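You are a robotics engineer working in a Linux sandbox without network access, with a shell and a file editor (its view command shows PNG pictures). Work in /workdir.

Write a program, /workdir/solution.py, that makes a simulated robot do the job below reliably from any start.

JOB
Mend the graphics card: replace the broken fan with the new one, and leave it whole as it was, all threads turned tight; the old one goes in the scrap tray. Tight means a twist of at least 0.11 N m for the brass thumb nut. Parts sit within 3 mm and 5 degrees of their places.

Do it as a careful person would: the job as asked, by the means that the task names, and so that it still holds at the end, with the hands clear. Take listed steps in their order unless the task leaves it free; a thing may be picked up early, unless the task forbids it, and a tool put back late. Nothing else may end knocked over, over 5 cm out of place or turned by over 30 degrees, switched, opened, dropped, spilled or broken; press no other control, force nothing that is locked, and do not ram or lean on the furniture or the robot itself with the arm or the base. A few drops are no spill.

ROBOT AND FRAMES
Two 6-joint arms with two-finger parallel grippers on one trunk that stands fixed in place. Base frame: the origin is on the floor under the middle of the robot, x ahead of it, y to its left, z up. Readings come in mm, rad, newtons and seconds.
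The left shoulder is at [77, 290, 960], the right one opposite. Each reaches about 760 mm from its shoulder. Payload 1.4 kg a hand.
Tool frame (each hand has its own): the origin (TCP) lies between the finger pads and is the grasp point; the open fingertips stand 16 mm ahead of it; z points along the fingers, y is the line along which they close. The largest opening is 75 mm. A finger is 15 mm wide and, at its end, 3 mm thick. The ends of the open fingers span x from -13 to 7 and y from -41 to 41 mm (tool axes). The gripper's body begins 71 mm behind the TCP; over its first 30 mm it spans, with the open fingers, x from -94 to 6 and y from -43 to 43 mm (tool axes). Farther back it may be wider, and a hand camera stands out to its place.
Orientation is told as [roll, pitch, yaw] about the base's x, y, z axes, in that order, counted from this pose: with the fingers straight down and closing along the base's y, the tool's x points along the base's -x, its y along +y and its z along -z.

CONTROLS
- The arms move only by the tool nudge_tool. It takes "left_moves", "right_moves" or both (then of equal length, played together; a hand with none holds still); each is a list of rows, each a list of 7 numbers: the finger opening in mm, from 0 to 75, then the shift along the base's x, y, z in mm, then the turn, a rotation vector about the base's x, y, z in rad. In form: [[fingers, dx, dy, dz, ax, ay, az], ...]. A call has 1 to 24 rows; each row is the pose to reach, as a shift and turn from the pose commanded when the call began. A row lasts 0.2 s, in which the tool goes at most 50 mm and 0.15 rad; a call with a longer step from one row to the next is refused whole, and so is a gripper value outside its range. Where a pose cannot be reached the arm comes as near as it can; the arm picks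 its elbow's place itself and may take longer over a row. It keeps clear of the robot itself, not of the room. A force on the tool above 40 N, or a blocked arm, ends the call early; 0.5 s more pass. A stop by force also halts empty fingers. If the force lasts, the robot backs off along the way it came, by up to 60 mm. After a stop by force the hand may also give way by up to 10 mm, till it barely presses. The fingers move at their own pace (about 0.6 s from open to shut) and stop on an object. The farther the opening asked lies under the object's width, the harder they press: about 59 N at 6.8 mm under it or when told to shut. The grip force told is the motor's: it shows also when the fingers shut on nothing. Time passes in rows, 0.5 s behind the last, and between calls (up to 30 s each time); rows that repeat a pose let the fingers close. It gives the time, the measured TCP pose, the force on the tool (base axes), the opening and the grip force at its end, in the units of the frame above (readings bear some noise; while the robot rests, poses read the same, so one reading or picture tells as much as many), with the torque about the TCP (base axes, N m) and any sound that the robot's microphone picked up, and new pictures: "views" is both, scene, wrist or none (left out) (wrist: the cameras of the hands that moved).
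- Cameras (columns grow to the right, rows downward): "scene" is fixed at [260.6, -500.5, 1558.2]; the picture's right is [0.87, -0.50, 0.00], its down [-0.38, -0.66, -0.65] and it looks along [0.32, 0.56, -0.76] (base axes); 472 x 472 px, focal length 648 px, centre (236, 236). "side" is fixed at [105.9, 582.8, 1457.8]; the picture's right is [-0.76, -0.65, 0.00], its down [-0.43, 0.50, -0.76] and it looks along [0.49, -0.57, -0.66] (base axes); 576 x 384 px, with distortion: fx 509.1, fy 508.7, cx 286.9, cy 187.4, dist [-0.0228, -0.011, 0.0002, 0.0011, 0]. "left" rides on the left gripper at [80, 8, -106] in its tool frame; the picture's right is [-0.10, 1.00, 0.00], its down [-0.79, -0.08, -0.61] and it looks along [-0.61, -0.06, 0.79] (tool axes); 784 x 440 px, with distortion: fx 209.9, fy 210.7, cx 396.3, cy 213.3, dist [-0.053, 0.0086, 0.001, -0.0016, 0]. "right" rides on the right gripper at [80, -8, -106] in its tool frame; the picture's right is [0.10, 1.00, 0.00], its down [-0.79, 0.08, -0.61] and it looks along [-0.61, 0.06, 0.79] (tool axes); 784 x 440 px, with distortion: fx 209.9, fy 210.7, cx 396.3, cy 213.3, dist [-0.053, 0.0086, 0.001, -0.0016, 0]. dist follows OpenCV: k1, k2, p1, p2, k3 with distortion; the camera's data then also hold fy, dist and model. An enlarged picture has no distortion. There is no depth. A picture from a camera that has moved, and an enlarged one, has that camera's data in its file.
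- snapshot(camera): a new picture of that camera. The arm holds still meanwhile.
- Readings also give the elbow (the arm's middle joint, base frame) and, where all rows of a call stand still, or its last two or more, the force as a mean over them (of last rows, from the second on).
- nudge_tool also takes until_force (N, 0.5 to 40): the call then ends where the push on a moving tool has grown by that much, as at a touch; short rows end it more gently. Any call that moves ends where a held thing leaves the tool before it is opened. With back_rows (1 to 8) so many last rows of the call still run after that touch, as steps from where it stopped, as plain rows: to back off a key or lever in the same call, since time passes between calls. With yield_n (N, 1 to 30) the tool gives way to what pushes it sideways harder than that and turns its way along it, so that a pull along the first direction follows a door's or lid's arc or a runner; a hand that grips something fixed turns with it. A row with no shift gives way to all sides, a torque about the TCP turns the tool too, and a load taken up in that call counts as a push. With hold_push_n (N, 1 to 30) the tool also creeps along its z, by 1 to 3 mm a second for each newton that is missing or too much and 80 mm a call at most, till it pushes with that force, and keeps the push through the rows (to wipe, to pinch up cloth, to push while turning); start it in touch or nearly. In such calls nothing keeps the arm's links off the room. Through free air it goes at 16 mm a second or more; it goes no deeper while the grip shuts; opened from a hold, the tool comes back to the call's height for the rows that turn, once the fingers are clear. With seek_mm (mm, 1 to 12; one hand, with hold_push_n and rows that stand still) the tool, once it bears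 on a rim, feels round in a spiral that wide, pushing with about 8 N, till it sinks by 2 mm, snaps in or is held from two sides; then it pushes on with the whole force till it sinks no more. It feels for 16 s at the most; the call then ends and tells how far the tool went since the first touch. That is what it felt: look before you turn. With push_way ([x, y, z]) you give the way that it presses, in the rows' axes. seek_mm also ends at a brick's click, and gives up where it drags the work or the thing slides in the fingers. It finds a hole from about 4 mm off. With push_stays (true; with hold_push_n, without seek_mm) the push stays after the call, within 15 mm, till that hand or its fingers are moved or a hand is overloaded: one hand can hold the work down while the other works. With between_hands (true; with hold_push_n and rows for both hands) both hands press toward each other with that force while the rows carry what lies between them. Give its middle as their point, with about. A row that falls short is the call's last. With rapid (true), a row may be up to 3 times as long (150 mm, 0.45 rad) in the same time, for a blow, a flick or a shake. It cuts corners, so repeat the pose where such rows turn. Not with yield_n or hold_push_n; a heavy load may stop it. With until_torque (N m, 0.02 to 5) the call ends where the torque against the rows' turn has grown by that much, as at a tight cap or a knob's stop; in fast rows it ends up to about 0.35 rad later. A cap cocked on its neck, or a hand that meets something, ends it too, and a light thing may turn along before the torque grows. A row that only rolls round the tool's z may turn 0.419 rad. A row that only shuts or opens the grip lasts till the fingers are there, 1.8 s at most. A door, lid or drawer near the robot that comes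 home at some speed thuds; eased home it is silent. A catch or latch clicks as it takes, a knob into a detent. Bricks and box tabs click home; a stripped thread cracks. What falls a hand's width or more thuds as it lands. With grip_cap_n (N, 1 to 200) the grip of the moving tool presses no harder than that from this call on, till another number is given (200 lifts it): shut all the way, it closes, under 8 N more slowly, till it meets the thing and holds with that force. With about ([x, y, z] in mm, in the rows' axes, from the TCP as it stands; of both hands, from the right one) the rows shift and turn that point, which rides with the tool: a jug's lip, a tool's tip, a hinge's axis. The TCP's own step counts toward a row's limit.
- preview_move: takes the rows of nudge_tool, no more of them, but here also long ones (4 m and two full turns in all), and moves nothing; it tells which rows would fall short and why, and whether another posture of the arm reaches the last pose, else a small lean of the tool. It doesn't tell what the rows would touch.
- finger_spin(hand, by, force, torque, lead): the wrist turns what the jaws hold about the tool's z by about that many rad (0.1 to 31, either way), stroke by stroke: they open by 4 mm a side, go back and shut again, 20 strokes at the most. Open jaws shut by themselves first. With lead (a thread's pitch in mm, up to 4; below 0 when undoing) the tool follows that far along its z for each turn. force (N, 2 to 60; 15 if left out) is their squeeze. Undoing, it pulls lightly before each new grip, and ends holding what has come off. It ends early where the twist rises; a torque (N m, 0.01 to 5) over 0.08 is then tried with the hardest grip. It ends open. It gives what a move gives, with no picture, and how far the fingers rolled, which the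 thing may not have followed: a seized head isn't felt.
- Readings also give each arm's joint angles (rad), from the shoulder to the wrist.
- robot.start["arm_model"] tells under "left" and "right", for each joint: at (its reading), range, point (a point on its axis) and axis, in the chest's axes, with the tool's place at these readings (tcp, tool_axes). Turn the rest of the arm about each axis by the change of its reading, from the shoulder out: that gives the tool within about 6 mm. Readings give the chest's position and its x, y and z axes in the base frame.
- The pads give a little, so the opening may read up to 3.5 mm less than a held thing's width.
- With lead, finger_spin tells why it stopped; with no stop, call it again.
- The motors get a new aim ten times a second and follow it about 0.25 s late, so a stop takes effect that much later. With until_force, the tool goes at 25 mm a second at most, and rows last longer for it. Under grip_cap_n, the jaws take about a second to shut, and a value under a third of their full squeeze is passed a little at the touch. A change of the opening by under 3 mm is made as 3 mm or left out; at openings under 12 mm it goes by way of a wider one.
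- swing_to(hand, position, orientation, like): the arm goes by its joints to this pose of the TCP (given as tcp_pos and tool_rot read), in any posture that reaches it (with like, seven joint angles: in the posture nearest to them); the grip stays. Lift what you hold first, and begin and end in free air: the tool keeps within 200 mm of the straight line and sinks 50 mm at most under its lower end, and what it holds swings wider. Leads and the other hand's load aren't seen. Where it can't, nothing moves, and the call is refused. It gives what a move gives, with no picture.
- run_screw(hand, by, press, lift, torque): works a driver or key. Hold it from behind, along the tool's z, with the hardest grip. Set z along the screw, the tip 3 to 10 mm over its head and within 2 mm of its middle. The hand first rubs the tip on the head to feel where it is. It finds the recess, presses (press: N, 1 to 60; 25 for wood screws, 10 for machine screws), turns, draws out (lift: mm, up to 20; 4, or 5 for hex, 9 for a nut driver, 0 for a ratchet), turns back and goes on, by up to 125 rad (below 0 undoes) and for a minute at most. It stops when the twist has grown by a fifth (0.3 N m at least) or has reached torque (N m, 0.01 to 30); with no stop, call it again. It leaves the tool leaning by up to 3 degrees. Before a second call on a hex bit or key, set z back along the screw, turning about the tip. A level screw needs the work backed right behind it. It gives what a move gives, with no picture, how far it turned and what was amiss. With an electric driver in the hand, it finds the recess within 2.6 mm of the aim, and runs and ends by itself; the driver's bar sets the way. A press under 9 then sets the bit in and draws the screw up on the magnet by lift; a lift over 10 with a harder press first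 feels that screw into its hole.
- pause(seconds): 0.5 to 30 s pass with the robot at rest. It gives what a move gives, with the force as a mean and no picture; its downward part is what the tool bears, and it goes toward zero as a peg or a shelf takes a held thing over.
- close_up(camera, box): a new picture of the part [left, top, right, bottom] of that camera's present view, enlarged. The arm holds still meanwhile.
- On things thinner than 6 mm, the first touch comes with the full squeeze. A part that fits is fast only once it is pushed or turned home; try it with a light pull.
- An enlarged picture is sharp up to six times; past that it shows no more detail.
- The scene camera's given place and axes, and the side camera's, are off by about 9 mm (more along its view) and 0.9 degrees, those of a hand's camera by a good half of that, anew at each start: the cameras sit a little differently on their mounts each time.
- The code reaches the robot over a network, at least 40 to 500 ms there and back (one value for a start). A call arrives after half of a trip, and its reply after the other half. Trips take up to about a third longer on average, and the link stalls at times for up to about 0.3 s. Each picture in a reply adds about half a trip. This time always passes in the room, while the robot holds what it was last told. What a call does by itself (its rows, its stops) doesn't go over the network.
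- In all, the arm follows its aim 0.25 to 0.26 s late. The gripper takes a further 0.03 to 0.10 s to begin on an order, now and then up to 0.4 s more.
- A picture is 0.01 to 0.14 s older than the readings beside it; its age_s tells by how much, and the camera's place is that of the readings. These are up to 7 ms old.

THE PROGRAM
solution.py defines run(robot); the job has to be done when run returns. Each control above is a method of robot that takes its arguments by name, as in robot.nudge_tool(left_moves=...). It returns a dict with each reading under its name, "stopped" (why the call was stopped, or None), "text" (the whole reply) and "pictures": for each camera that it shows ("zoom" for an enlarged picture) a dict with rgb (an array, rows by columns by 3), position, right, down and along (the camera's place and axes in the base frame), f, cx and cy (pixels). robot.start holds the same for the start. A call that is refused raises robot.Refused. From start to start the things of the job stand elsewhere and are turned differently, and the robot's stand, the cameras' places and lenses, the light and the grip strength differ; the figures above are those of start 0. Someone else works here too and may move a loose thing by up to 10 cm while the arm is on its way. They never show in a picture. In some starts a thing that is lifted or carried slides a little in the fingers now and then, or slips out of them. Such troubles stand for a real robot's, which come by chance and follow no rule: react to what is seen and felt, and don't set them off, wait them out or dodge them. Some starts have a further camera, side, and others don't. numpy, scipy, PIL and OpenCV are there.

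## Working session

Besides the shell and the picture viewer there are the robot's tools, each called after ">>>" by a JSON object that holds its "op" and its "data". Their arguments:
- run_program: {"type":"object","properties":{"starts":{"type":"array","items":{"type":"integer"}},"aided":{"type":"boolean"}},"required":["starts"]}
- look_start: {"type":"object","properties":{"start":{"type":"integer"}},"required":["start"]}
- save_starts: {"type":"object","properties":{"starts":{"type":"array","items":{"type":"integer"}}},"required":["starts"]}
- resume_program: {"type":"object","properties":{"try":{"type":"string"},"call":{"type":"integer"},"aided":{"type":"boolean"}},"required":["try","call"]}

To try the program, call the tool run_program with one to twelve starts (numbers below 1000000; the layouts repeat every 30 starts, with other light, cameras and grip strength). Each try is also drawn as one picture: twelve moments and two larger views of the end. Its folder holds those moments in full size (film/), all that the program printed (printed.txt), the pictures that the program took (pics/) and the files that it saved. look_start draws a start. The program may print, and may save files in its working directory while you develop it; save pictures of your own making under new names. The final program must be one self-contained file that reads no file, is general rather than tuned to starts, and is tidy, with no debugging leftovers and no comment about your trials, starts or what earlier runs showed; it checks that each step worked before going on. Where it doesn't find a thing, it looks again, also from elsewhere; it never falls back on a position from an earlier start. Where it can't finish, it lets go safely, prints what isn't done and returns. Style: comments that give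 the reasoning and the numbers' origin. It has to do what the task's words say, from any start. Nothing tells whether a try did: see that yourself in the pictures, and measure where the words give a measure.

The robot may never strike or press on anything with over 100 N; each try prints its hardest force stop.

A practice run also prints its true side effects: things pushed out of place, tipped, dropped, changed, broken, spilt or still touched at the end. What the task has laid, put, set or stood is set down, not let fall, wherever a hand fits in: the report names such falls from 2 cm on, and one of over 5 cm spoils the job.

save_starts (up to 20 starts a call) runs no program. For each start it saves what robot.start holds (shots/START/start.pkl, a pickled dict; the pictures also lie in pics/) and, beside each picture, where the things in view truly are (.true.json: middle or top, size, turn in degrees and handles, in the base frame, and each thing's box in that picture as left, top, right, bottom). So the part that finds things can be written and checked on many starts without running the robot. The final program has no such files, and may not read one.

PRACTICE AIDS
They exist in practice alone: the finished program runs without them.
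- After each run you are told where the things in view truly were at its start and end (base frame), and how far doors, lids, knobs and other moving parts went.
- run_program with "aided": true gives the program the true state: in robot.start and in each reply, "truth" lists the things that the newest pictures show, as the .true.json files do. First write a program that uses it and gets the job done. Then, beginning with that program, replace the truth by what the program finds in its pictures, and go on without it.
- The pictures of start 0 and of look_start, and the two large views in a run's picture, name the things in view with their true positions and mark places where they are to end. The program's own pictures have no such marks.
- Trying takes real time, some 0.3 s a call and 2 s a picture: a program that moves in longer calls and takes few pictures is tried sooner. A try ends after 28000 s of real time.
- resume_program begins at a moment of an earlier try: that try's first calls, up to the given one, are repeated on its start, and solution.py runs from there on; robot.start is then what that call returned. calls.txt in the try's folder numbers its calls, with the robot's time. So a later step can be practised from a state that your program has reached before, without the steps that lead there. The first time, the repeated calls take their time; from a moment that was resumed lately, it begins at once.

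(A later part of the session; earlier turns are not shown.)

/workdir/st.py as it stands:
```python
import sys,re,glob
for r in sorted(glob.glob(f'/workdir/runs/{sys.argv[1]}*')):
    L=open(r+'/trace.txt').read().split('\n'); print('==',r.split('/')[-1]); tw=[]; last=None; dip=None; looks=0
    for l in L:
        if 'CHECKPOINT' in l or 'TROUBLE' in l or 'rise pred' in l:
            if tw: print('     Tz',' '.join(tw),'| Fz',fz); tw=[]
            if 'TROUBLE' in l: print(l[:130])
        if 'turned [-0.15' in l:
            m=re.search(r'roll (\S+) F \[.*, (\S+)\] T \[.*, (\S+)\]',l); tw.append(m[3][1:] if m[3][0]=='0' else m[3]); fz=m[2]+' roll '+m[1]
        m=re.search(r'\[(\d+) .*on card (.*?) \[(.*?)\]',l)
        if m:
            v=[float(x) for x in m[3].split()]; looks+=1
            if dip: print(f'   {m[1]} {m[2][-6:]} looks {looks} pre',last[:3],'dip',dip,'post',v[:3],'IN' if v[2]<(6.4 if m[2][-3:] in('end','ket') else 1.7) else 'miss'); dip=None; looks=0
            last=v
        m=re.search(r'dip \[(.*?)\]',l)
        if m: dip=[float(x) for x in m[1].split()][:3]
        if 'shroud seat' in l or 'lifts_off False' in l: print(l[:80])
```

```bash
cd /workdir && for r in 158 162 165; do echo "== $r"; grep -B7 -A1 "TROUBLE" runs/037_start$r/trace.txt | sed 's/ lead .*//' | cut -c1-170; grep "let_go" runs/037_start$r/trace.txt | head -2 | cut -c1-70; done; echo; grep -B6 -A16 TROUBLE runs/037_start163/trace.txt | sed 's/ lead .*//' | cut -c1-170; python3 st.py 037 2>&1 | tail -30
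```

```text
== 158
[355 687.8] CHECKPOINT screw on the thumb nut by the bracket
[355 687.8]   pick left thumb nut by the bracket lean 0 roll 0.39 stretch 0.81 strain 1
[356 692.1]    travelled left [446. 385. 822.] miss [ 2.6 -1.9 -0.4  0.1 -0.1 -0.4]
[357 692.1]      fit  the bracket span 7.5 n 0/74 0.00 FAIL [-6.2  2.6  0.  -0.  -0.   3.4] 0.0s
[358 692.1]      fit  the bracket span 33 n 0/49 0.00 FAIL [-24.1 -18.7  32.    0.    0.    0. ] 0.1s
[360 692.1]      fit  the bracket span 14.0 n 67/74 0.91  [ 0.7 -1.8  1.2  0.  -0.  -0.1] 0.1s
[360 692.1]   scan left thumb nut by the bracket True [373.6 439.7 756.  124.5   0. ] truth@360 [362, 438, 748, -110, 0] [369, 223, 780, 139, 0]
[360 692.1] TROUBLE the thumb nut by the bracket is not where it was
[361 695.9]   pick left thumb nut by the bracket lean 0 roll 0.18 stretch 0.715 strain 0
[98 204.6]   let_go [474.5 159.7 756.8 121.6   0.3] F [-1.3, 0.7, 5.8]
[162 363.0]   let_go [445.9 385.2 756.2 124.7   0.2] F [0.1, 0.9, 5.3]
== 162
[304 599.5]    on card shroud [-0.4 -0.1  0.1  0.3 -0.5 -0.2] truth@304 [409, 192, 763, -131, 0]
[304 599.5] CHECKPOINT screw on the thumb nut at the card's end
[304 599.5]   pick left thumb nut at the card's end lean 0 roll -0.17 stretch 0.888 strain 0
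[306 606.5]    travelled left [416.  54. 822.] miss [ 1.3  0.1 -2.7  0.1  0.1  0.4]
[307 606.5]      fit e card's end span 7.5 n 0/74 0.00 FAIL [-7.5 -0.4  0.  -0.   0.   3.4] 0.1s
[308 606.5]      fit e card's end span 33 n 0/56 0.00 FAIL [-25.9 -24.6  16.    0.    0.    0. ] 0.1s
[309 606.5]   scan left thumb nut at the card's end False  truth@309 [517, 320, 748, -94, 0] [451, 143, 748, -111, 0]
[309 606.5] TROUBLE the thumb nut at the card's end is not where it was
[311 610.5]   scan left thumb nut at the card's end False  truth@311 [517, 320, 748, -94, 0] [451, 143, 748, -111, 0]
[90 203.7]   let_go [416.3  54.2 757.3 135.6   0.5] F [-3.8, 2.2, 5.0]
[156 363.5]   let_go [506.7 310.7 754.9 138.4   0.5] F [2.1, 0.7, 4.5]
== 165
[288 603.8] CHECKPOINT screw on the thumb nut at the card's end
[288 603.8]   pick left thumb nut at the card's end lean 0 roll -0.14 stretch 0.915 strain 1
[289 608.7]    travelled left [386.  -6. 822.] miss [ 1.3  2.2  2.6  0.  -0.1  0.2]
[290 608.7]      fit e card's end span 7.5 n 0/74 0.00 FAIL [ 7.9 -7.  -0.   0.  -0.   3.4] 0.1s
[291 608.7]      fit e card's end span 33 n 0/56 0.00 FAIL [-24.2  25.3  16.    0.    0.    0. ] 0.1s
[293 608.7]      fit e card's end span 14.0 n 67/74 0.91  [-0.3  1.1  3.1  0.  -0.1  2.3] 0.1s
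[293 608.7]   scan left thumb nut at the card's end True [ 458.2    8.4  756.  -139.     0. ] truth@293 [439, 246, 748, -14, 0] [449, 7, 748, -33, 0]
[293 608.7] TROUBLE the thumb nut at the card's end is not where it was
[294 613.3]   pick left thumb nut at the card's end lean 0 roll 1.35 stretch 0.944 strain 23
[34 54.4]   let_go [414.8 130.6 771.4 -54.3   0.2] F [-1.0, 0.3, 5.0] 
[113 252.5]   let_go [ 385.9   -5.9  756.9 -141.3    0.3] F [-1.0, 0.2

[510 982.4]      fit card span 7.5 n 295/372 0.79  [-1.   0.2  0.   0.2 -0.1  0.1] 0.1s
[510 982.4]    saw card [486.9 210.3 772.2 -96.    0.2] learnt truth@510 [486, 210, 763, -97, 0]
[514 985.8]    settle 4 [ 0.3 -0.  -0.1 -0.4 -0.2  0.1]
[516 990.5]   picked [478.7 212.  779.  -96.    2.5] F [-0.5, 0.7, -8.6] T [0.03, -0.05, -0.03] gap 58.4
[516 990.5]   set_down left card [571.  229.5 772.  -48.6   0. ]
[517 992.2]    reply stopped in row 4 (left hand): the held thing left the tool; the commanded pose is now the measured one ['stopped in row 4 (left hand): the held thing
[519 993.8] TROUBLE the left arm stopped: stopped in row 4 (left hand): the held thing left the tool; the commanded pose is now the measured one
[519 993.8]   let_go [480.4 211.8 807.7 -95.9   2.4] F [0.5, 0.3, 0.0] T [0.0, -0.02, 0.01] gap 0.0
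[523 998.4]      fit card span 20.0 n 330/408 0.81  [-3.4  1.8  2.2  0.  -0.   0.1] 0.2s
[523 998.4]   scan left card True [476.3 211.6 772.  -95.9   0. ] truth@523 [475, 212, 763, -97, 0]
[524 1003.0]    travelled left [ 350.  300. 1000.] miss [ 2.2 -0.4 -2.  -0.3  0.4 -0.2]
[526 1003.0]      fit card span 20.0 n 304/340 0.89  [-2.7 -4.6 -0.6 -0.1  0.   0. ] 0.3s
[526 1003.0]   scan left card True [477.6 213.1 772.  -95.9   0. ] truth@526 [475, 212, 763, -97, 0]
[526 1003.0]   pick left card lean 12 roll -1.5 stretch 0.794 strain 21
[527 1007.7]    travelled left [479. 225. 835.] miss [ 1.7  1.4  2.4 -0.1 -0.2  0.5]
[528 1007.7]      fit card span 7.5 n 372/410 0.91  [ 0.7 -1.1 -0.3 -0.  -0.2  0. ] 0.1s
[528 1007.7]    saw card [476.5 212.5 771.8 -95.9   0.1] learnt truth@528 [475, 212, 763, -97, 0]
[530 1009.7]      fit card span 7.5 n 355/403 0.88  [-1.7  0.1  0.  -0.2 -0.   0.3] 0.1s
[530 1009.7]    saw card [477.  214.1 771.9 -95.6   0.2] learnt truth@530 [475, 212, 763, -97, 0]
[530 1009.7]    settle 0 [ 0.   1.8  0.9  0.   0.2 -0.2]
[532 1012.1]      fit card span 7.5 n 301/373 0.81  [ 0.1  0.2 -0.2  0.1  0.1 -0.1] 0.1s
[532 1012.1]    saw card [477.2 213.9 771.8 -95.8   0.1] learnt truth@532 [475, 212, 763, -97, 0]
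[533 1013.1]    settle 1 [-0.4  0.5 -0.8 -0.   0.2 -0.5]
== 037_start167
   252 ew fan looks 9 pre [-0.6, 0.7, 10.0] dip [-2.2, -0.1, -6.5] post [-0.1, -0.3, 0.2] IN
   279 shroud looks 5 pre [-0.3, 0.3, 11.9] dip [-1.7, -0.2, -5.8] post [0.2, -0.1, 0.3] IN
[298 596.1]   shroud seat [ 0.3 -0.4  0.  -0.  -0.  -0. ]
   311 's end looks 8 pre [0.1, 0.7, 9.5] dip [-1.3, 0.6, -4.6] post [-0.1, -0.1, 4.9] IN
     Tz .07 .06 .06 .06 .08 .03 .08 | Fz 2.5 roll -1.86
     Tz .08 .06 .17 .15 .24 .25 .22 .33 | Fz 3.9 roll 0.84
[401 804.7]   shroud seat [ 0.4  0.7 -0.   0.  -0.   0.4]
   414 racket looks 8 pre [-0.4, 1.6, 10.7] dip [-2.5, -0.6, -6.4] post [-0.1, -0.3, 4.6] IN
     Tz .05 .08 .04 .07 .08 .05 .05 .07 .08 .1 .09 .16 .13 .24 .23 .3 | Fz 2.2 roll -1.88
== 037_start168
   206 ew fan looks 4 pre [-0.5, 1.1, 9.3] dip [-2.2, 0.6, -6.2] post [0.6, -0.2, 0.6] IN
   233 shroud looks 6 pre [-1.0, 0.6, 11.8] dip [-3.3, 0.7, -6.1] post [-0.0, -0.7, 0.9] IN
[252 513.4]   shroud seat [-0.  -0.4 -0.   0.  -0.   0.3]
   262 's end looks 7 pre [-0.1, 1.0, 10.0] dip [-1.8, 1.4, -5.2] post [0.1, 0.1, 4.8] IN
     Tz .12 .09 .07 .07 .08 .14 | Fz 4.4 roll -1.93
     Tz .06 .09 .11 .09 .11 .13 .14 .28 .29 | Fz 5.5 roll 0.7
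[345 706.5]   shroud seat [-0.   0.7 -0.   0.  -0.   0.1]
   356 racket looks 7 pre [-1.3, 1.2, 11.1] dip [-1.8, 0.3, -5.0] post [0.1, -0.2, 4.5] IN
     Tz .07 .07 .1 .1 .05 .08 .04 .05 .05 .08 .1 .14 .13 .2 .22 | Fz 3.5 roll -1.96
     Tz .32 .34 | Fz 4.6 roll 1.75
== 037_start169
   283 ew fan looks 5 pre [0.6, 0.5, 9.3] dip [-1.5, 1.0, -4.2] post [-0.7, 0.1, 0.5] IN
   314 shroud looks 7 pre [0.2, 0.2, 12.1] dip [-2.3, 0.3, -5.3] post [-0.2, -1.2, 0.9] IN
[332 625.4]   shroud seat [-0.3 -0.5 -0.   0.  -0.   0.4]
   352 's end looks 11 pre [0.4, 0.1, 9.0] dip [-0.4, 0.4, -4.3] post [-0.3, 0.1, 4.7] IN
     Tz .02 .08 .02 .05 .06 .06 .09 .08 .1 .15 .21 .26 .37 | Fz 0.9 roll -1.5
[451 834.9]   shroud seat [-0.1  0.1 -0.  -0.  -0.  -0.1]
   463 racket looks 8 pre [0.8, 0.7, 9.3] dip [-2.3, 0.4, -5.0] post [-0.2, -0.2, 4.5] IN
     Tz .08 .07 .04 .08 .05 .07 .09 .05 .05 .04 .06 .17 .18 .19 .27 .3 | Fz 3.9 roll -1.06
```

```bash
cd /workdir && rm -rf src_c11 && cp -r src src_c11 && cat src/*.py > solution.py && python3 -m pyflakes solution.py 2>&1 | head; wc solution.py; awk 'length>120' solution.py; grep -n -i "trial\|earlier\|start [0-9]\|truth\|open(\|pickle\|debug\|TODO\|print(" solution.py; python3 - <<'P'
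import ast,re
s=open('/workdir/solution.py').read(); t=ast.parse(s)
names={n.name for n in ast.walk(t) if isinstance(n,(ast.FunctionDef,ast.ClassDef))}
names|={x.id for n in ast.walk(t) if isinstance(n,ast.Assign) for tg in n.targets for x in ast.walk(tg) if isinstance(x,ast.Name)}
names|={x.attr for n in ast.walk(t) if isinstance(n,ast.Assign) for tg in n.targets for x in ast.walk(tg) if isinstance(x,ast.Attribute)}
print('used once:',[n for n in names if len(re.findall(r'\b'+n+r'\b',s))<2])
P
```

```text
python3.13: No module named pyflakes
 1967 12749 97590 solution.py
1941:                print(f"Trying to {name}: {why}.")
1965:            print("Not done:", "; ".join(name for name, _ in steps[done:]))
1967:    print("The fan is replaced, both nuts are tight, and the broken fan is in the scrap tray.")
used once: ['__add__', 'run', '__getitem__']
```

>>> {"op": "run_program", "data": {"starts": [222,223,224,225,226,227,228,229,230,231,232,233]}}

```text
start 222: the program ran to its end; ended at 1118 s after 499 calls; force stops 0; side effects: none; picture: runs/038_start222/film.png
truly, at the start (base frame, mm): graphics card middle [414.0, 196.0, 760.0], turned -134.0 degrees; blue fan middle [430.0, 208.0, 764.0], turned -134.0 degrees; new fan middle [492.0, 0.0, 745.0], turned -54.0 degrees; fan shroud middle [410.0, 188.0, 763.0], turned -134.0 degrees; brass thumb nut middle [457.0, 236.0, 780.0], turned -134.0 degrees; brass thumb nut middle [364.0, 139.0, 780.0], turned -134.0 degrees; broken fan middle [391.0, 168.0, 764.0], turned -134.0 degrees; scrap tray top [570.0, -150.0, 744.0], turned -90.0 degrees; scrap tray middle [570.0, -150.0, 753.0], turned -90.0 degrees; leaflet middle [725.0, 198.0, 873.0], turned -79.0 degrees
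truly, at the end (base frame, mm): graphics card middle [416.0, 199.0, 760.0], turned -134.0 degrees; blue fan middle [432.0, 211.0, 764.0], turned -134.0 degrees; new fan middle [394.0, 170.0, 764.0], turned 46.0 degrees; fan shroud middle [413.0, 190.0, 763.0], turned -134.0 degrees; brass thumb nut middle [458.0, 239.0, 780.0], turned -123.0 degrees; brass thumb nut middle [366.0, 142.0, 780.0], turned -151.0 degrees; broken fan middle [573.0, -151.0, 749.0], turned -150.0 degrees; scrap tray top [570.0, -150.0, 744.0], turned -90.0 degrees; scrap tray middle [570.0, -150.0, 753.0], turned -90.0 degrees
The fan is replaced, both nuts are tight, and the broken fan is in the scrap tray.

start 223: the program ran to its end; ended at 1107 s after 505 calls; force stops 0; side effects: none; picture: runs/038_start223/film.png
truly, at the start (base frame, mm): graphics card middle [553.0, 225.0, 760.0], turned -51.0 degrees; blue fan middle [543.0, 242.0, 764.0], turned -51.0 degrees; new fan middle [328.0, -154.0, 745.0], turned 42.0 degrees; fan shroud middle [561.0, 220.0, 763.0], turned -51.0 degrees; brass thumb nut middle [519.0, 272.0, 780.0], turned -51.0 degrees; brass thumb nut middle [603.0, 168.0, 780.0], turned -51.0 degrees; broken fan middle [579.0, 198.0, 764.0], turned -51.0 degrees; scrap tray top [434.0, -5.0, 744.0], turned 81.0 degrees; scrap tray middle [434.0, -5.0, 753.0], turned 81.0 degrees
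truly, at the end (base frame, mm): graphics card middle [548.0, 238.0, 760.0], turned -48.0 degrees; blue fan middle [539.0, 254.0, 764.0], turned -48.0 degrees; new fan middle [576.0, 213.0, 764.0], turned -48.0 degrees; fan shroud middle [557.0, 233.0, 763.0], turned -49.0 degrees; brass thumb nut middle [512.0, 284.0, 780.0], turned 13.0 degrees; brass thumb nut middle [601.0, 183.0, 780.0], turned -79.0 degrees; broken fan middle [435.0, -9.0, 749.0], turned -91.0 degrees; scrap tray top [434.0, -5.0, 744.0], turned 81.0 degrees; scrap tray middle [434.0, -5.0, 753.0], turned 81.0 degrees
The fan is replaced, both nuts are tight, and the broken fan is in the scrap tray.

start 224: the program ran to its end; ended at 969 s after 487 calls; force stops 0; side effects: none; picture: runs/038_start224/film.png
truly, at the start (base frame, mm): graphics card middle [384.0, 259.0, 760.0], turned -75.0 degrees; blue fan middle [381.0, 278.0, 764.0], turned -75.0 degrees; new fan middle [506.0, 125.0, 745.0], turned 113.0 degrees; fan shroud middle [389.0, 251.0, 763.0], turned -75.0 degrees; brass thumb nut middle [371.0, 316.0, 780.0], turned -75.0 degrees; brass thumb nut middle [406.0, 187.0, 780.0], turned -75.0 degrees; broken fan middle [396.0, 224.0, 764.0], turned -75.0 degrees; scrap tray top [375.0, -44.0, 744.0], turned 5.0 degrees; scrap tray middle [375.0, -44.0, 753.0], turned 5.0 degrees
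truly, at the end (base frame, mm): graphics card middle [382.0, 257.0, 760.0], turned -77.0 degrees; blue fan middle [381.0, 277.0, 764.0], turned -77.0 degrees; new fan middle [394.0, 223.0, 764.0], turned 13.0 degrees; fan shroud middle [388.0, 250.0, 763.0], turned -77.0 degrees; brass thumb nut middle [372.0, 315.0, 780.0], turned -20.0 degrees; brass thumb nut middle [403.0, 184.0, 780.0], turned -65.0 degrees; broken fan middle [378.0, -43.0, 749.0], turned 30.0 degrees; scrap tray top [375.0, -44.0, 744.0], turned 5.0 degrees; scrap tray middle [375.0, -44.0, 753.0], turned 5.0 degrees
Trying to screw on the thumb nut by the bracket: the thumb nut by the bracket is not where it was.
The fan is replaced, both nuts are tight, and the broken fan is in the scrap tray.

start 225: the program ran to its end; ended at 1044 s after 514 calls; force stops 0; side effects: none; picture: runs/038_start225/film.png
truly, at the start (base frame, mm): graphics card middle [412.0, 116.0, 760.0], turned -54.0 degrees; blue fan middle [403.0, 133.0, 764.0], turned -54.0 degrees; new fan middle [370.0, -179.0, 745.0], turned -123.0 degrees; fan shroud middle [420.0, 110.0, 763.0], turned -54.0 degrees; brass thumb nut middle [380.0, 164.0, 780.0], turned -54.0 degrees; brass thumb nut middle [459.0, 56.0, 780.0], turned -54.0 degrees; broken fan middle [436.0, 88.0, 764.0], turned -54.0 degrees; scrap tray top [520.0, -100.0, 744.0], turned -90.0 degrees; scrap tray middle [520.0, -100.0, 753.0], turned -90.0 degrees
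truly, at the end (base frame, mm): graphics card middle [392.0, 124.0, 760.0], turned -45.0 degrees; blue fan middle [381.0, 140.0, 764.0], turned -45.0 degrees; new fan middle [420.0, 100.0, 764.0], turned -135.0 degrees; fan shroud middle [400.0, 121.0, 763.0], turned -46.0 degrees; brass thumb nut middle [353.0, 167.0, 780.0], turned 19.0 degrees; brass thumb nut middle [447.0, 72.0, 780.0], turned -51.0 degrees; broken fan middle [526.0, -107.0, 749.0], turned -30.0 degrees; scrap tray top [520.0, -100.0, 744.0], turned -90.0 degrees; scrap tray middle [520.0, -100.0, 753.0], turned -90.0 degrees; leaflet middle [675.0, 260.0, 873.0], turned -91.0 degrees
Trying to fit the shroud: the shroud is not where it was.
The fan is replaced, both nuts are tight, and the broken fan is in the scrap tray.

start 226: the program ran to its end; ended at 1118 s after 571 calls; force stops 0; side effects: none; picture: runs/038_start226/film.png
truly, at the start (base frame, mm): graphics card middle [433.0, 118.0, 760.0], turned -20.0 degrees; blue fan middle [416.0, 127.0, 764.0], turned -20.0 degrees; new fan middle [458.0, -147.0, 745.0], turned -112.0 degrees; fan shroud middle [442.0, 118.0, 763.0], turned -20.0 degrees; brass thumb nut middle [379.0, 140.0, 780.0], turned -20.0 degrees; brass thumb nut middle [506.0, 95.0, 780.0], turned -20.0 degrees; broken fan middle [469.0, 108.0, 764.0], turned -20.0 degrees; scrap tray top [570.0, -150.0, 744.0], turned -90.0 degrees; scrap tray middle [570.0, -150.0, 753.0], turned -90.0 degrees
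truly, at the end (base frame, mm): graphics card middle [450.0, 113.0, 760.0], turned -19.0 degrees; blue fan middle [433.0, 122.0, 764.0], turned -19.0 degrees; new fan middle [486.0, 104.0, 764.0], turned 71.0 degrees; fan shroud middle [460.0, 113.0, 763.0], turned -20.0 degrees; brass thumb nut middle [396.0, 135.0, 780.0], turned -92.0 degrees; brass thumb nut middle [522.0, 91.0, 780.0], turned -8.0 degrees; broken fan middle [587.0, -149.0, 749.0], turned 29.0 degrees; scrap tray top [570.0, -150.0, 744.0], turned -90.0 degrees; scrap tray middle [570.0, -150.0, 753.0], turned -90.0 degrees
The fan is replaced, both nuts are tight, and the broken fan is in the scrap tray.

start 227: the program ran to its end; ended at 1006 s after 561 calls; force stops 0; side effects: none; picture: runs/038_start227/film.png
truly, at the start (base frame, mm): graphics card middle [510.0, 346.0, 760.0], turned -103.0 degrees; blue fan middle [517.0, 364.0, 764.0], turned -103.0 degrees; new fan middle [333.0, 108.0, 745.0], turned -134.0 degrees; fan shroud middle [511.0, 337.0, 763.0], turned -103.0 degrees; brass thumb nut middle [526.0, 402.0, 780.0], turned -103.0 degrees; brass thumb nut middle [496.0, 271.0, 780.0], turned -103.0 degrees; broken fan middle [505.0, 309.0, 764.0], turned -103.0 degrees; scrap tray top [379.0, -10.0, 744.0], turned -166.0 degrees; scrap tray middle [379.0, -10.0, 753.0], turned -166.0 degrees
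truly, at the end (base frame, mm): graphics card middle [508.0, 345.0, 760.0], turned -103.0 degrees; blue fan middle [515.0, 363.0, 764.0], turned -103.0 degrees; new fan middle [502.0, 309.0, 764.0], turned -13.0 degrees; fan shroud middle [509.0, 335.0, 763.0], turned -103.0 degrees; brass thumb nut middle [524.0, 401.0, 780.0], turned -90.0 degrees; brass thumb nut middle [493.0, 271.0, 780.0], turned -143.0 degrees; broken fan middle [381.0, -11.0, 749.0], turned 150.0 degrees; scrap tray top [379.0, -10.0, 744.0], turned -166.0 degrees; scrap tray middle [379.0, -10.0, 753.0], turned -166.0 degrees
The fan is replaced, both nuts are tight, and the broken fan is in the scrap tray.

start 228: the program ran to its end; ended at 976 s after 463 calls; force stops 0; side effects: none; picture: runs/038_start228/film.png
truly, at the start (base frame, mm): graphics card middle [442.0, 190.0, 760.0], turned -137.0 degrees; blue fan middle [458.0, 201.0, 764.0], turned -137.0 degrees; new fan middle [281.0, -59.0, 745.0], turned -46.0 degrees; fan shroud middle [438.0, 182.0, 763.0], turned -137.0 degrees; brass thumb nut middle [487.0, 228.0, 780.0], turned -137.0 degrees; brass thumb nut middle [388.0, 137.0, 780.0], turned -137.0 degrees; broken fan middle [417.0, 163.0, 764.0], turned -137.0 degrees; scrap tray top [435.0, -33.0, 744.0], turned -7.0 degrees; scrap tray middle [435.0, -33.0, 753.0], turned -7.0 degrees; leaflet middle [720.0, 160.0, 873.0], turned -105.0 degrees
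truly, at the end (base frame, mm): graphics card middle [440.0, 196.0, 760.0], turned -135.0 degrees; blue fan middle [456.0, 207.0, 764.0], turned -135.0 degrees; new fan middle [416.0, 167.0, 764.0], turned 45.0 degrees; fan shroud middle [437.0, 187.0, 763.0], turned -135.0 degrees; brass thumb nut middle [484.0, 235.0, 780.0], turned -116.0 degrees; brass thumb nut middle [389.0, 140.0, 780.0], turned -160.0 degrees; broken fan middle [448.0, -35.0, 749.0], turned -120.0 degrees; scrap tray top [435.0, -33.0, 744.0], turned -7.0 degrees; scrap tray middle [435.0, -33.0, 753.0], turned -7.0 degrees
Trying to screw on the thumb nut at the card's end: the thumb nut at the card's end has moved.
The fan is replaced, both nuts are tight, and the broken fan is in the scrap tray.

start 229: the program ran to its end; ended at 1128 s after 588 calls; force stops 0; side effects: none; picture: runs/038_start229/film.png
truly, at the start (base frame, mm): graphics card middle [458.0, 205.0, 760.0], turned -24.0 degrees; blue fan middle [441.0, 216.0, 764.0], turned -24.0 degrees; new fan middle [460.0, -57.0, 745.0], turned 166.0 degrees; fan shroud middle [467.0, 205.0, 763.0], turned -24.0 degrees; brass thumb nut middle [406.0, 231.0, 780.0], turned -24.0 degrees; brass thumb nut middle [528.0, 178.0, 780.0], turned -24.0 degrees; broken fan middle [493.0, 193.0, 764.0], turned -24.0 degrees; scrap tray top [570.0, -150.0, 744.0], turned -90.0 degrees; scrap tray middle [570.0, -150.0, 753.0], turned -90.0 degrees
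truly, at the end (base frame, mm): graphics card middle [470.0, 215.0, 760.0], turned -21.0 degrees; blue fan middle [453.0, 225.0, 764.0], turned -21.0 degrees; new fan middle [505.0, 205.0, 764.0], turned -111.0 degrees; fan shroud middle [479.0, 215.0, 763.0], turned -21.0 degrees; brass thumb nut middle [416.0, 239.0, 780.0], turned 39.0 degrees; brass thumb nut middle [542.0, 191.0, 780.0], turned -14.0 degrees; broken fan middle [571.0, -151.0, 749.0], turned -88.0 degrees; scrap tray top [570.0, -150.0, 744.0], turned -90.0 degrees; scrap tray middle [570.0, -150.0, 753.0], turned -90.0 degrees
Trying to fit the shroud: the shroud has moved.
The fan is replaced, both nuts are tight, and the broken fan is in the scrap tray.

start 230: the program ran to its end; ended at 1204 s after 654 calls; force stops 0; side effects: none; picture: runs/038_start230/film.png
truly, at the start (base frame, mm): graphics card middle [554.0, 99.0, 760.0], turned -104.0 degrees; blue fan middle [562.0, 117.0, 764.0], turned -104.0 degrees; new fan middle [437.0, -32.0, 745.0], turned 88.0 degrees; fan shroud middle [555.0, 89.0, 763.0], turned -104.0 degrees; brass thumb nut middle [571.0, 154.0, 780.0], turned -104.0 degrees; brass thumb nut middle [539.0, 24.0, 780.0], turned -104.0 degrees; broken fan middle [549.0, 62.0, 764.0], turned -104.0 degrees; scrap tray top [520.0, -250.0, 744.0], turned -90.0 degrees; scrap tray middle [520.0, -250.0, 753.0], turned -90.0 degrees
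truly, at the end (base frame, mm): graphics card middle [558.0, 98.0, 760.0], turned -102.0 degrees; blue fan middle [565.0, 117.0, 764.0], turned -102.0 degrees; new fan middle [553.0, 62.0, 764.0], turned 168.0 degrees; fan shroud middle [560.0, 90.0, 763.0], turned -102.0 degrees; brass thumb nut middle [573.0, 155.0, 780.0], turned -45.0 degrees; brass thumb nut middle [545.0, 24.0, 780.0], turned -137.0 degrees; broken fan middle [521.0, -248.0, 749.0], turned -179.0 degrees; scrap tray top [520.0, -250.0, 744.0], turned -90.0 degrees; scrap tray middle [520.0, -250.0, 753.0], turned -90.0 degrees
The fan is replaced, both nuts are tight, and the broken fan is in the scrap tray.

start 231: the program ran to its end; ended at 1080 s after 546 calls; force stops 0; side effects: none; picture: runs/038_start231/film.png
truly, at the start (base frame, mm): graphics card middle [525.0, 111.0, 760.0], turned -69.0 degrees; blue fan middle [521.0, 130.0, 764.0], turned -69.0 degrees; new fan middle [344.0, -178.0, 745.0], turned 177.0 degrees; fan shroud middle [531.0, 103.0, 763.0], turned -69.0 degrees; brass thumb nut middle [508.0, 166.0, 780.0], turned -69.0 degrees; brass thumb nut middle [555.0, 41.0, 780.0], turned -69.0 degrees; broken fan middle [541.0, 77.0, 764.0], turned -69.0 degrees; scrap tray top [515.0, -129.0, 744.0], turned 137.0 degrees; scrap tray middle [515.0, -129.0, 753.0], turned 137.0 degrees
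truly, at the end (base frame, mm): graphics card middle [515.0, 116.0, 760.0], turned -70.0 degrees; blue fan middle [512.0, 135.0, 764.0], turned -70.0 degrees; new fan middle [531.0, 83.0, 764.0], turned -160.0 degrees; fan shroud middle [521.0, 109.0, 763.0], turned -70.0 degrees; brass thumb nut middle [498.0, 172.0, 780.0], turned -35.0 degrees; brass thumb nut middle [544.0, 46.0, 780.0], turned -89.0 degrees; broken fan middle [515.0, -128.0, 749.0], turned -147.0 degrees; scrap tray top [515.0, -129.0, 744.0], turned 137.0 degrees; scrap tray middle [515.0, -129.0, 753.0], turned 137.0 degrees
The fan is replaced, both nuts are tight, and the broken fan is in the scrap tray.

start 232: the program ran to its end; ended at 1000 s after 451 calls; force stops 0; side effects: none; picture: runs/038_start232/film.png
truly, at the start (base frame, mm): graphics card middle [375.0, 164.0, 760.0], turned -59.0 degrees; blue fan middle [367.0, 182.0, 764.0], turned -59.0 degrees; new fan middle [414.0, 9.0, 745.0], turned 32.0 degrees; fan shroud middle [382.0, 158.0, 763.0], turned -59.0 degrees; brass thumb nut middle [347.0, 215.0, 780.0], turned -59.0 degrees; brass thumb nut middle [416.0, 100.0, 780.0], turned -59.0 degrees; broken fan middle [396.0, 134.0, 764.0], turned -59.0 degrees; scrap tray top [539.0, 108.0, 744.0], turned -2.0 degrees; scrap tray middle [539.0, 108.0, 753.0], turned -2.0 degrees
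truly, at the end (base frame, mm): graphics card middle [372.0, 159.0, 760.0], turned -60.0 degrees; blue fan middle [365.0, 177.0, 764.0], turned -60.0 degrees; new fan middle [392.0, 129.0, 764.0], turned 30.0 degrees; fan shroud middle [379.0, 153.0, 763.0], turned -60.0 degrees; brass thumb nut middle [345.0, 211.0, 780.0], turned 48.0 degrees; brass thumb nut middle [412.0, 95.0, 780.0], turned -48.0 degrees; broken fan middle [538.0, 102.0, 749.0], turned -30.0 degrees; scrap tray top [539.0, 108.0, 744.0], turned -2.0 degrees; scrap tray middle [539.0, 108.0, 753.0], turned -2.0 degrees
The fan is replaced, both nuts are tight, and the broken fan is in the scrap tray.

start 233: the program ran to its end; ended at 1008 s after 526 calls; force stops 0; side effects: none; picture: runs/038_start233/film.png
truly, at the start (base frame, mm): graphics card middle [538.0, 81.0, 760.0], turned -100.0 degrees; blue fan middle [544.0, 99.0, 764.0], turned -100.0 degrees; new fan middle [353.0, -50.0, 745.0], turned 51.0 degrees; fan shroud middle [539.0, 72.0, 763.0], turned -100.0 degrees; brass thumb nut middle [551.0, 138.0, 780.0], turned -100.0 degrees; brass thumb nut middle [528.0, 6.0, 780.0], turned -100.0 degrees; broken fan middle [534.0, 44.0, 764.0], turned -100.0 degrees; scrap tray top [448.0, -257.0, 744.0], turned -38.0 degrees; scrap tray middle [448.0, -257.0, 753.0], turned -38.0 degrees
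truly, at the end (base frame, mm): graphics card middle [527.0, 62.0, 760.0], turned -101.0 degrees; blue fan middle [534.0, 80.0, 764.0], turned -101.0 degrees; new fan middle [523.0, 25.0, 764.0], turned -11.0 degrees; fan shroud middle [529.0, 53.0, 763.0], turned -101.0 degrees; brass thumb nut middle [541.0, 119.0, 780.0], turned -86.0 degrees; brass thumb nut middle [516.0, -13.0, 780.0], turned -143.0 degrees; broken fan middle [457.0, -249.0, 749.0], turned -179.0 degrees; scrap tray top [448.0, -257.0, 744.0], turned -38.0 degrees; scrap tray middle [448.0, -257.0, 753.0], turned -38.0 degrees
The fan is replaced, both nuts are tight, and the broken fan is in the scrap tray.
```

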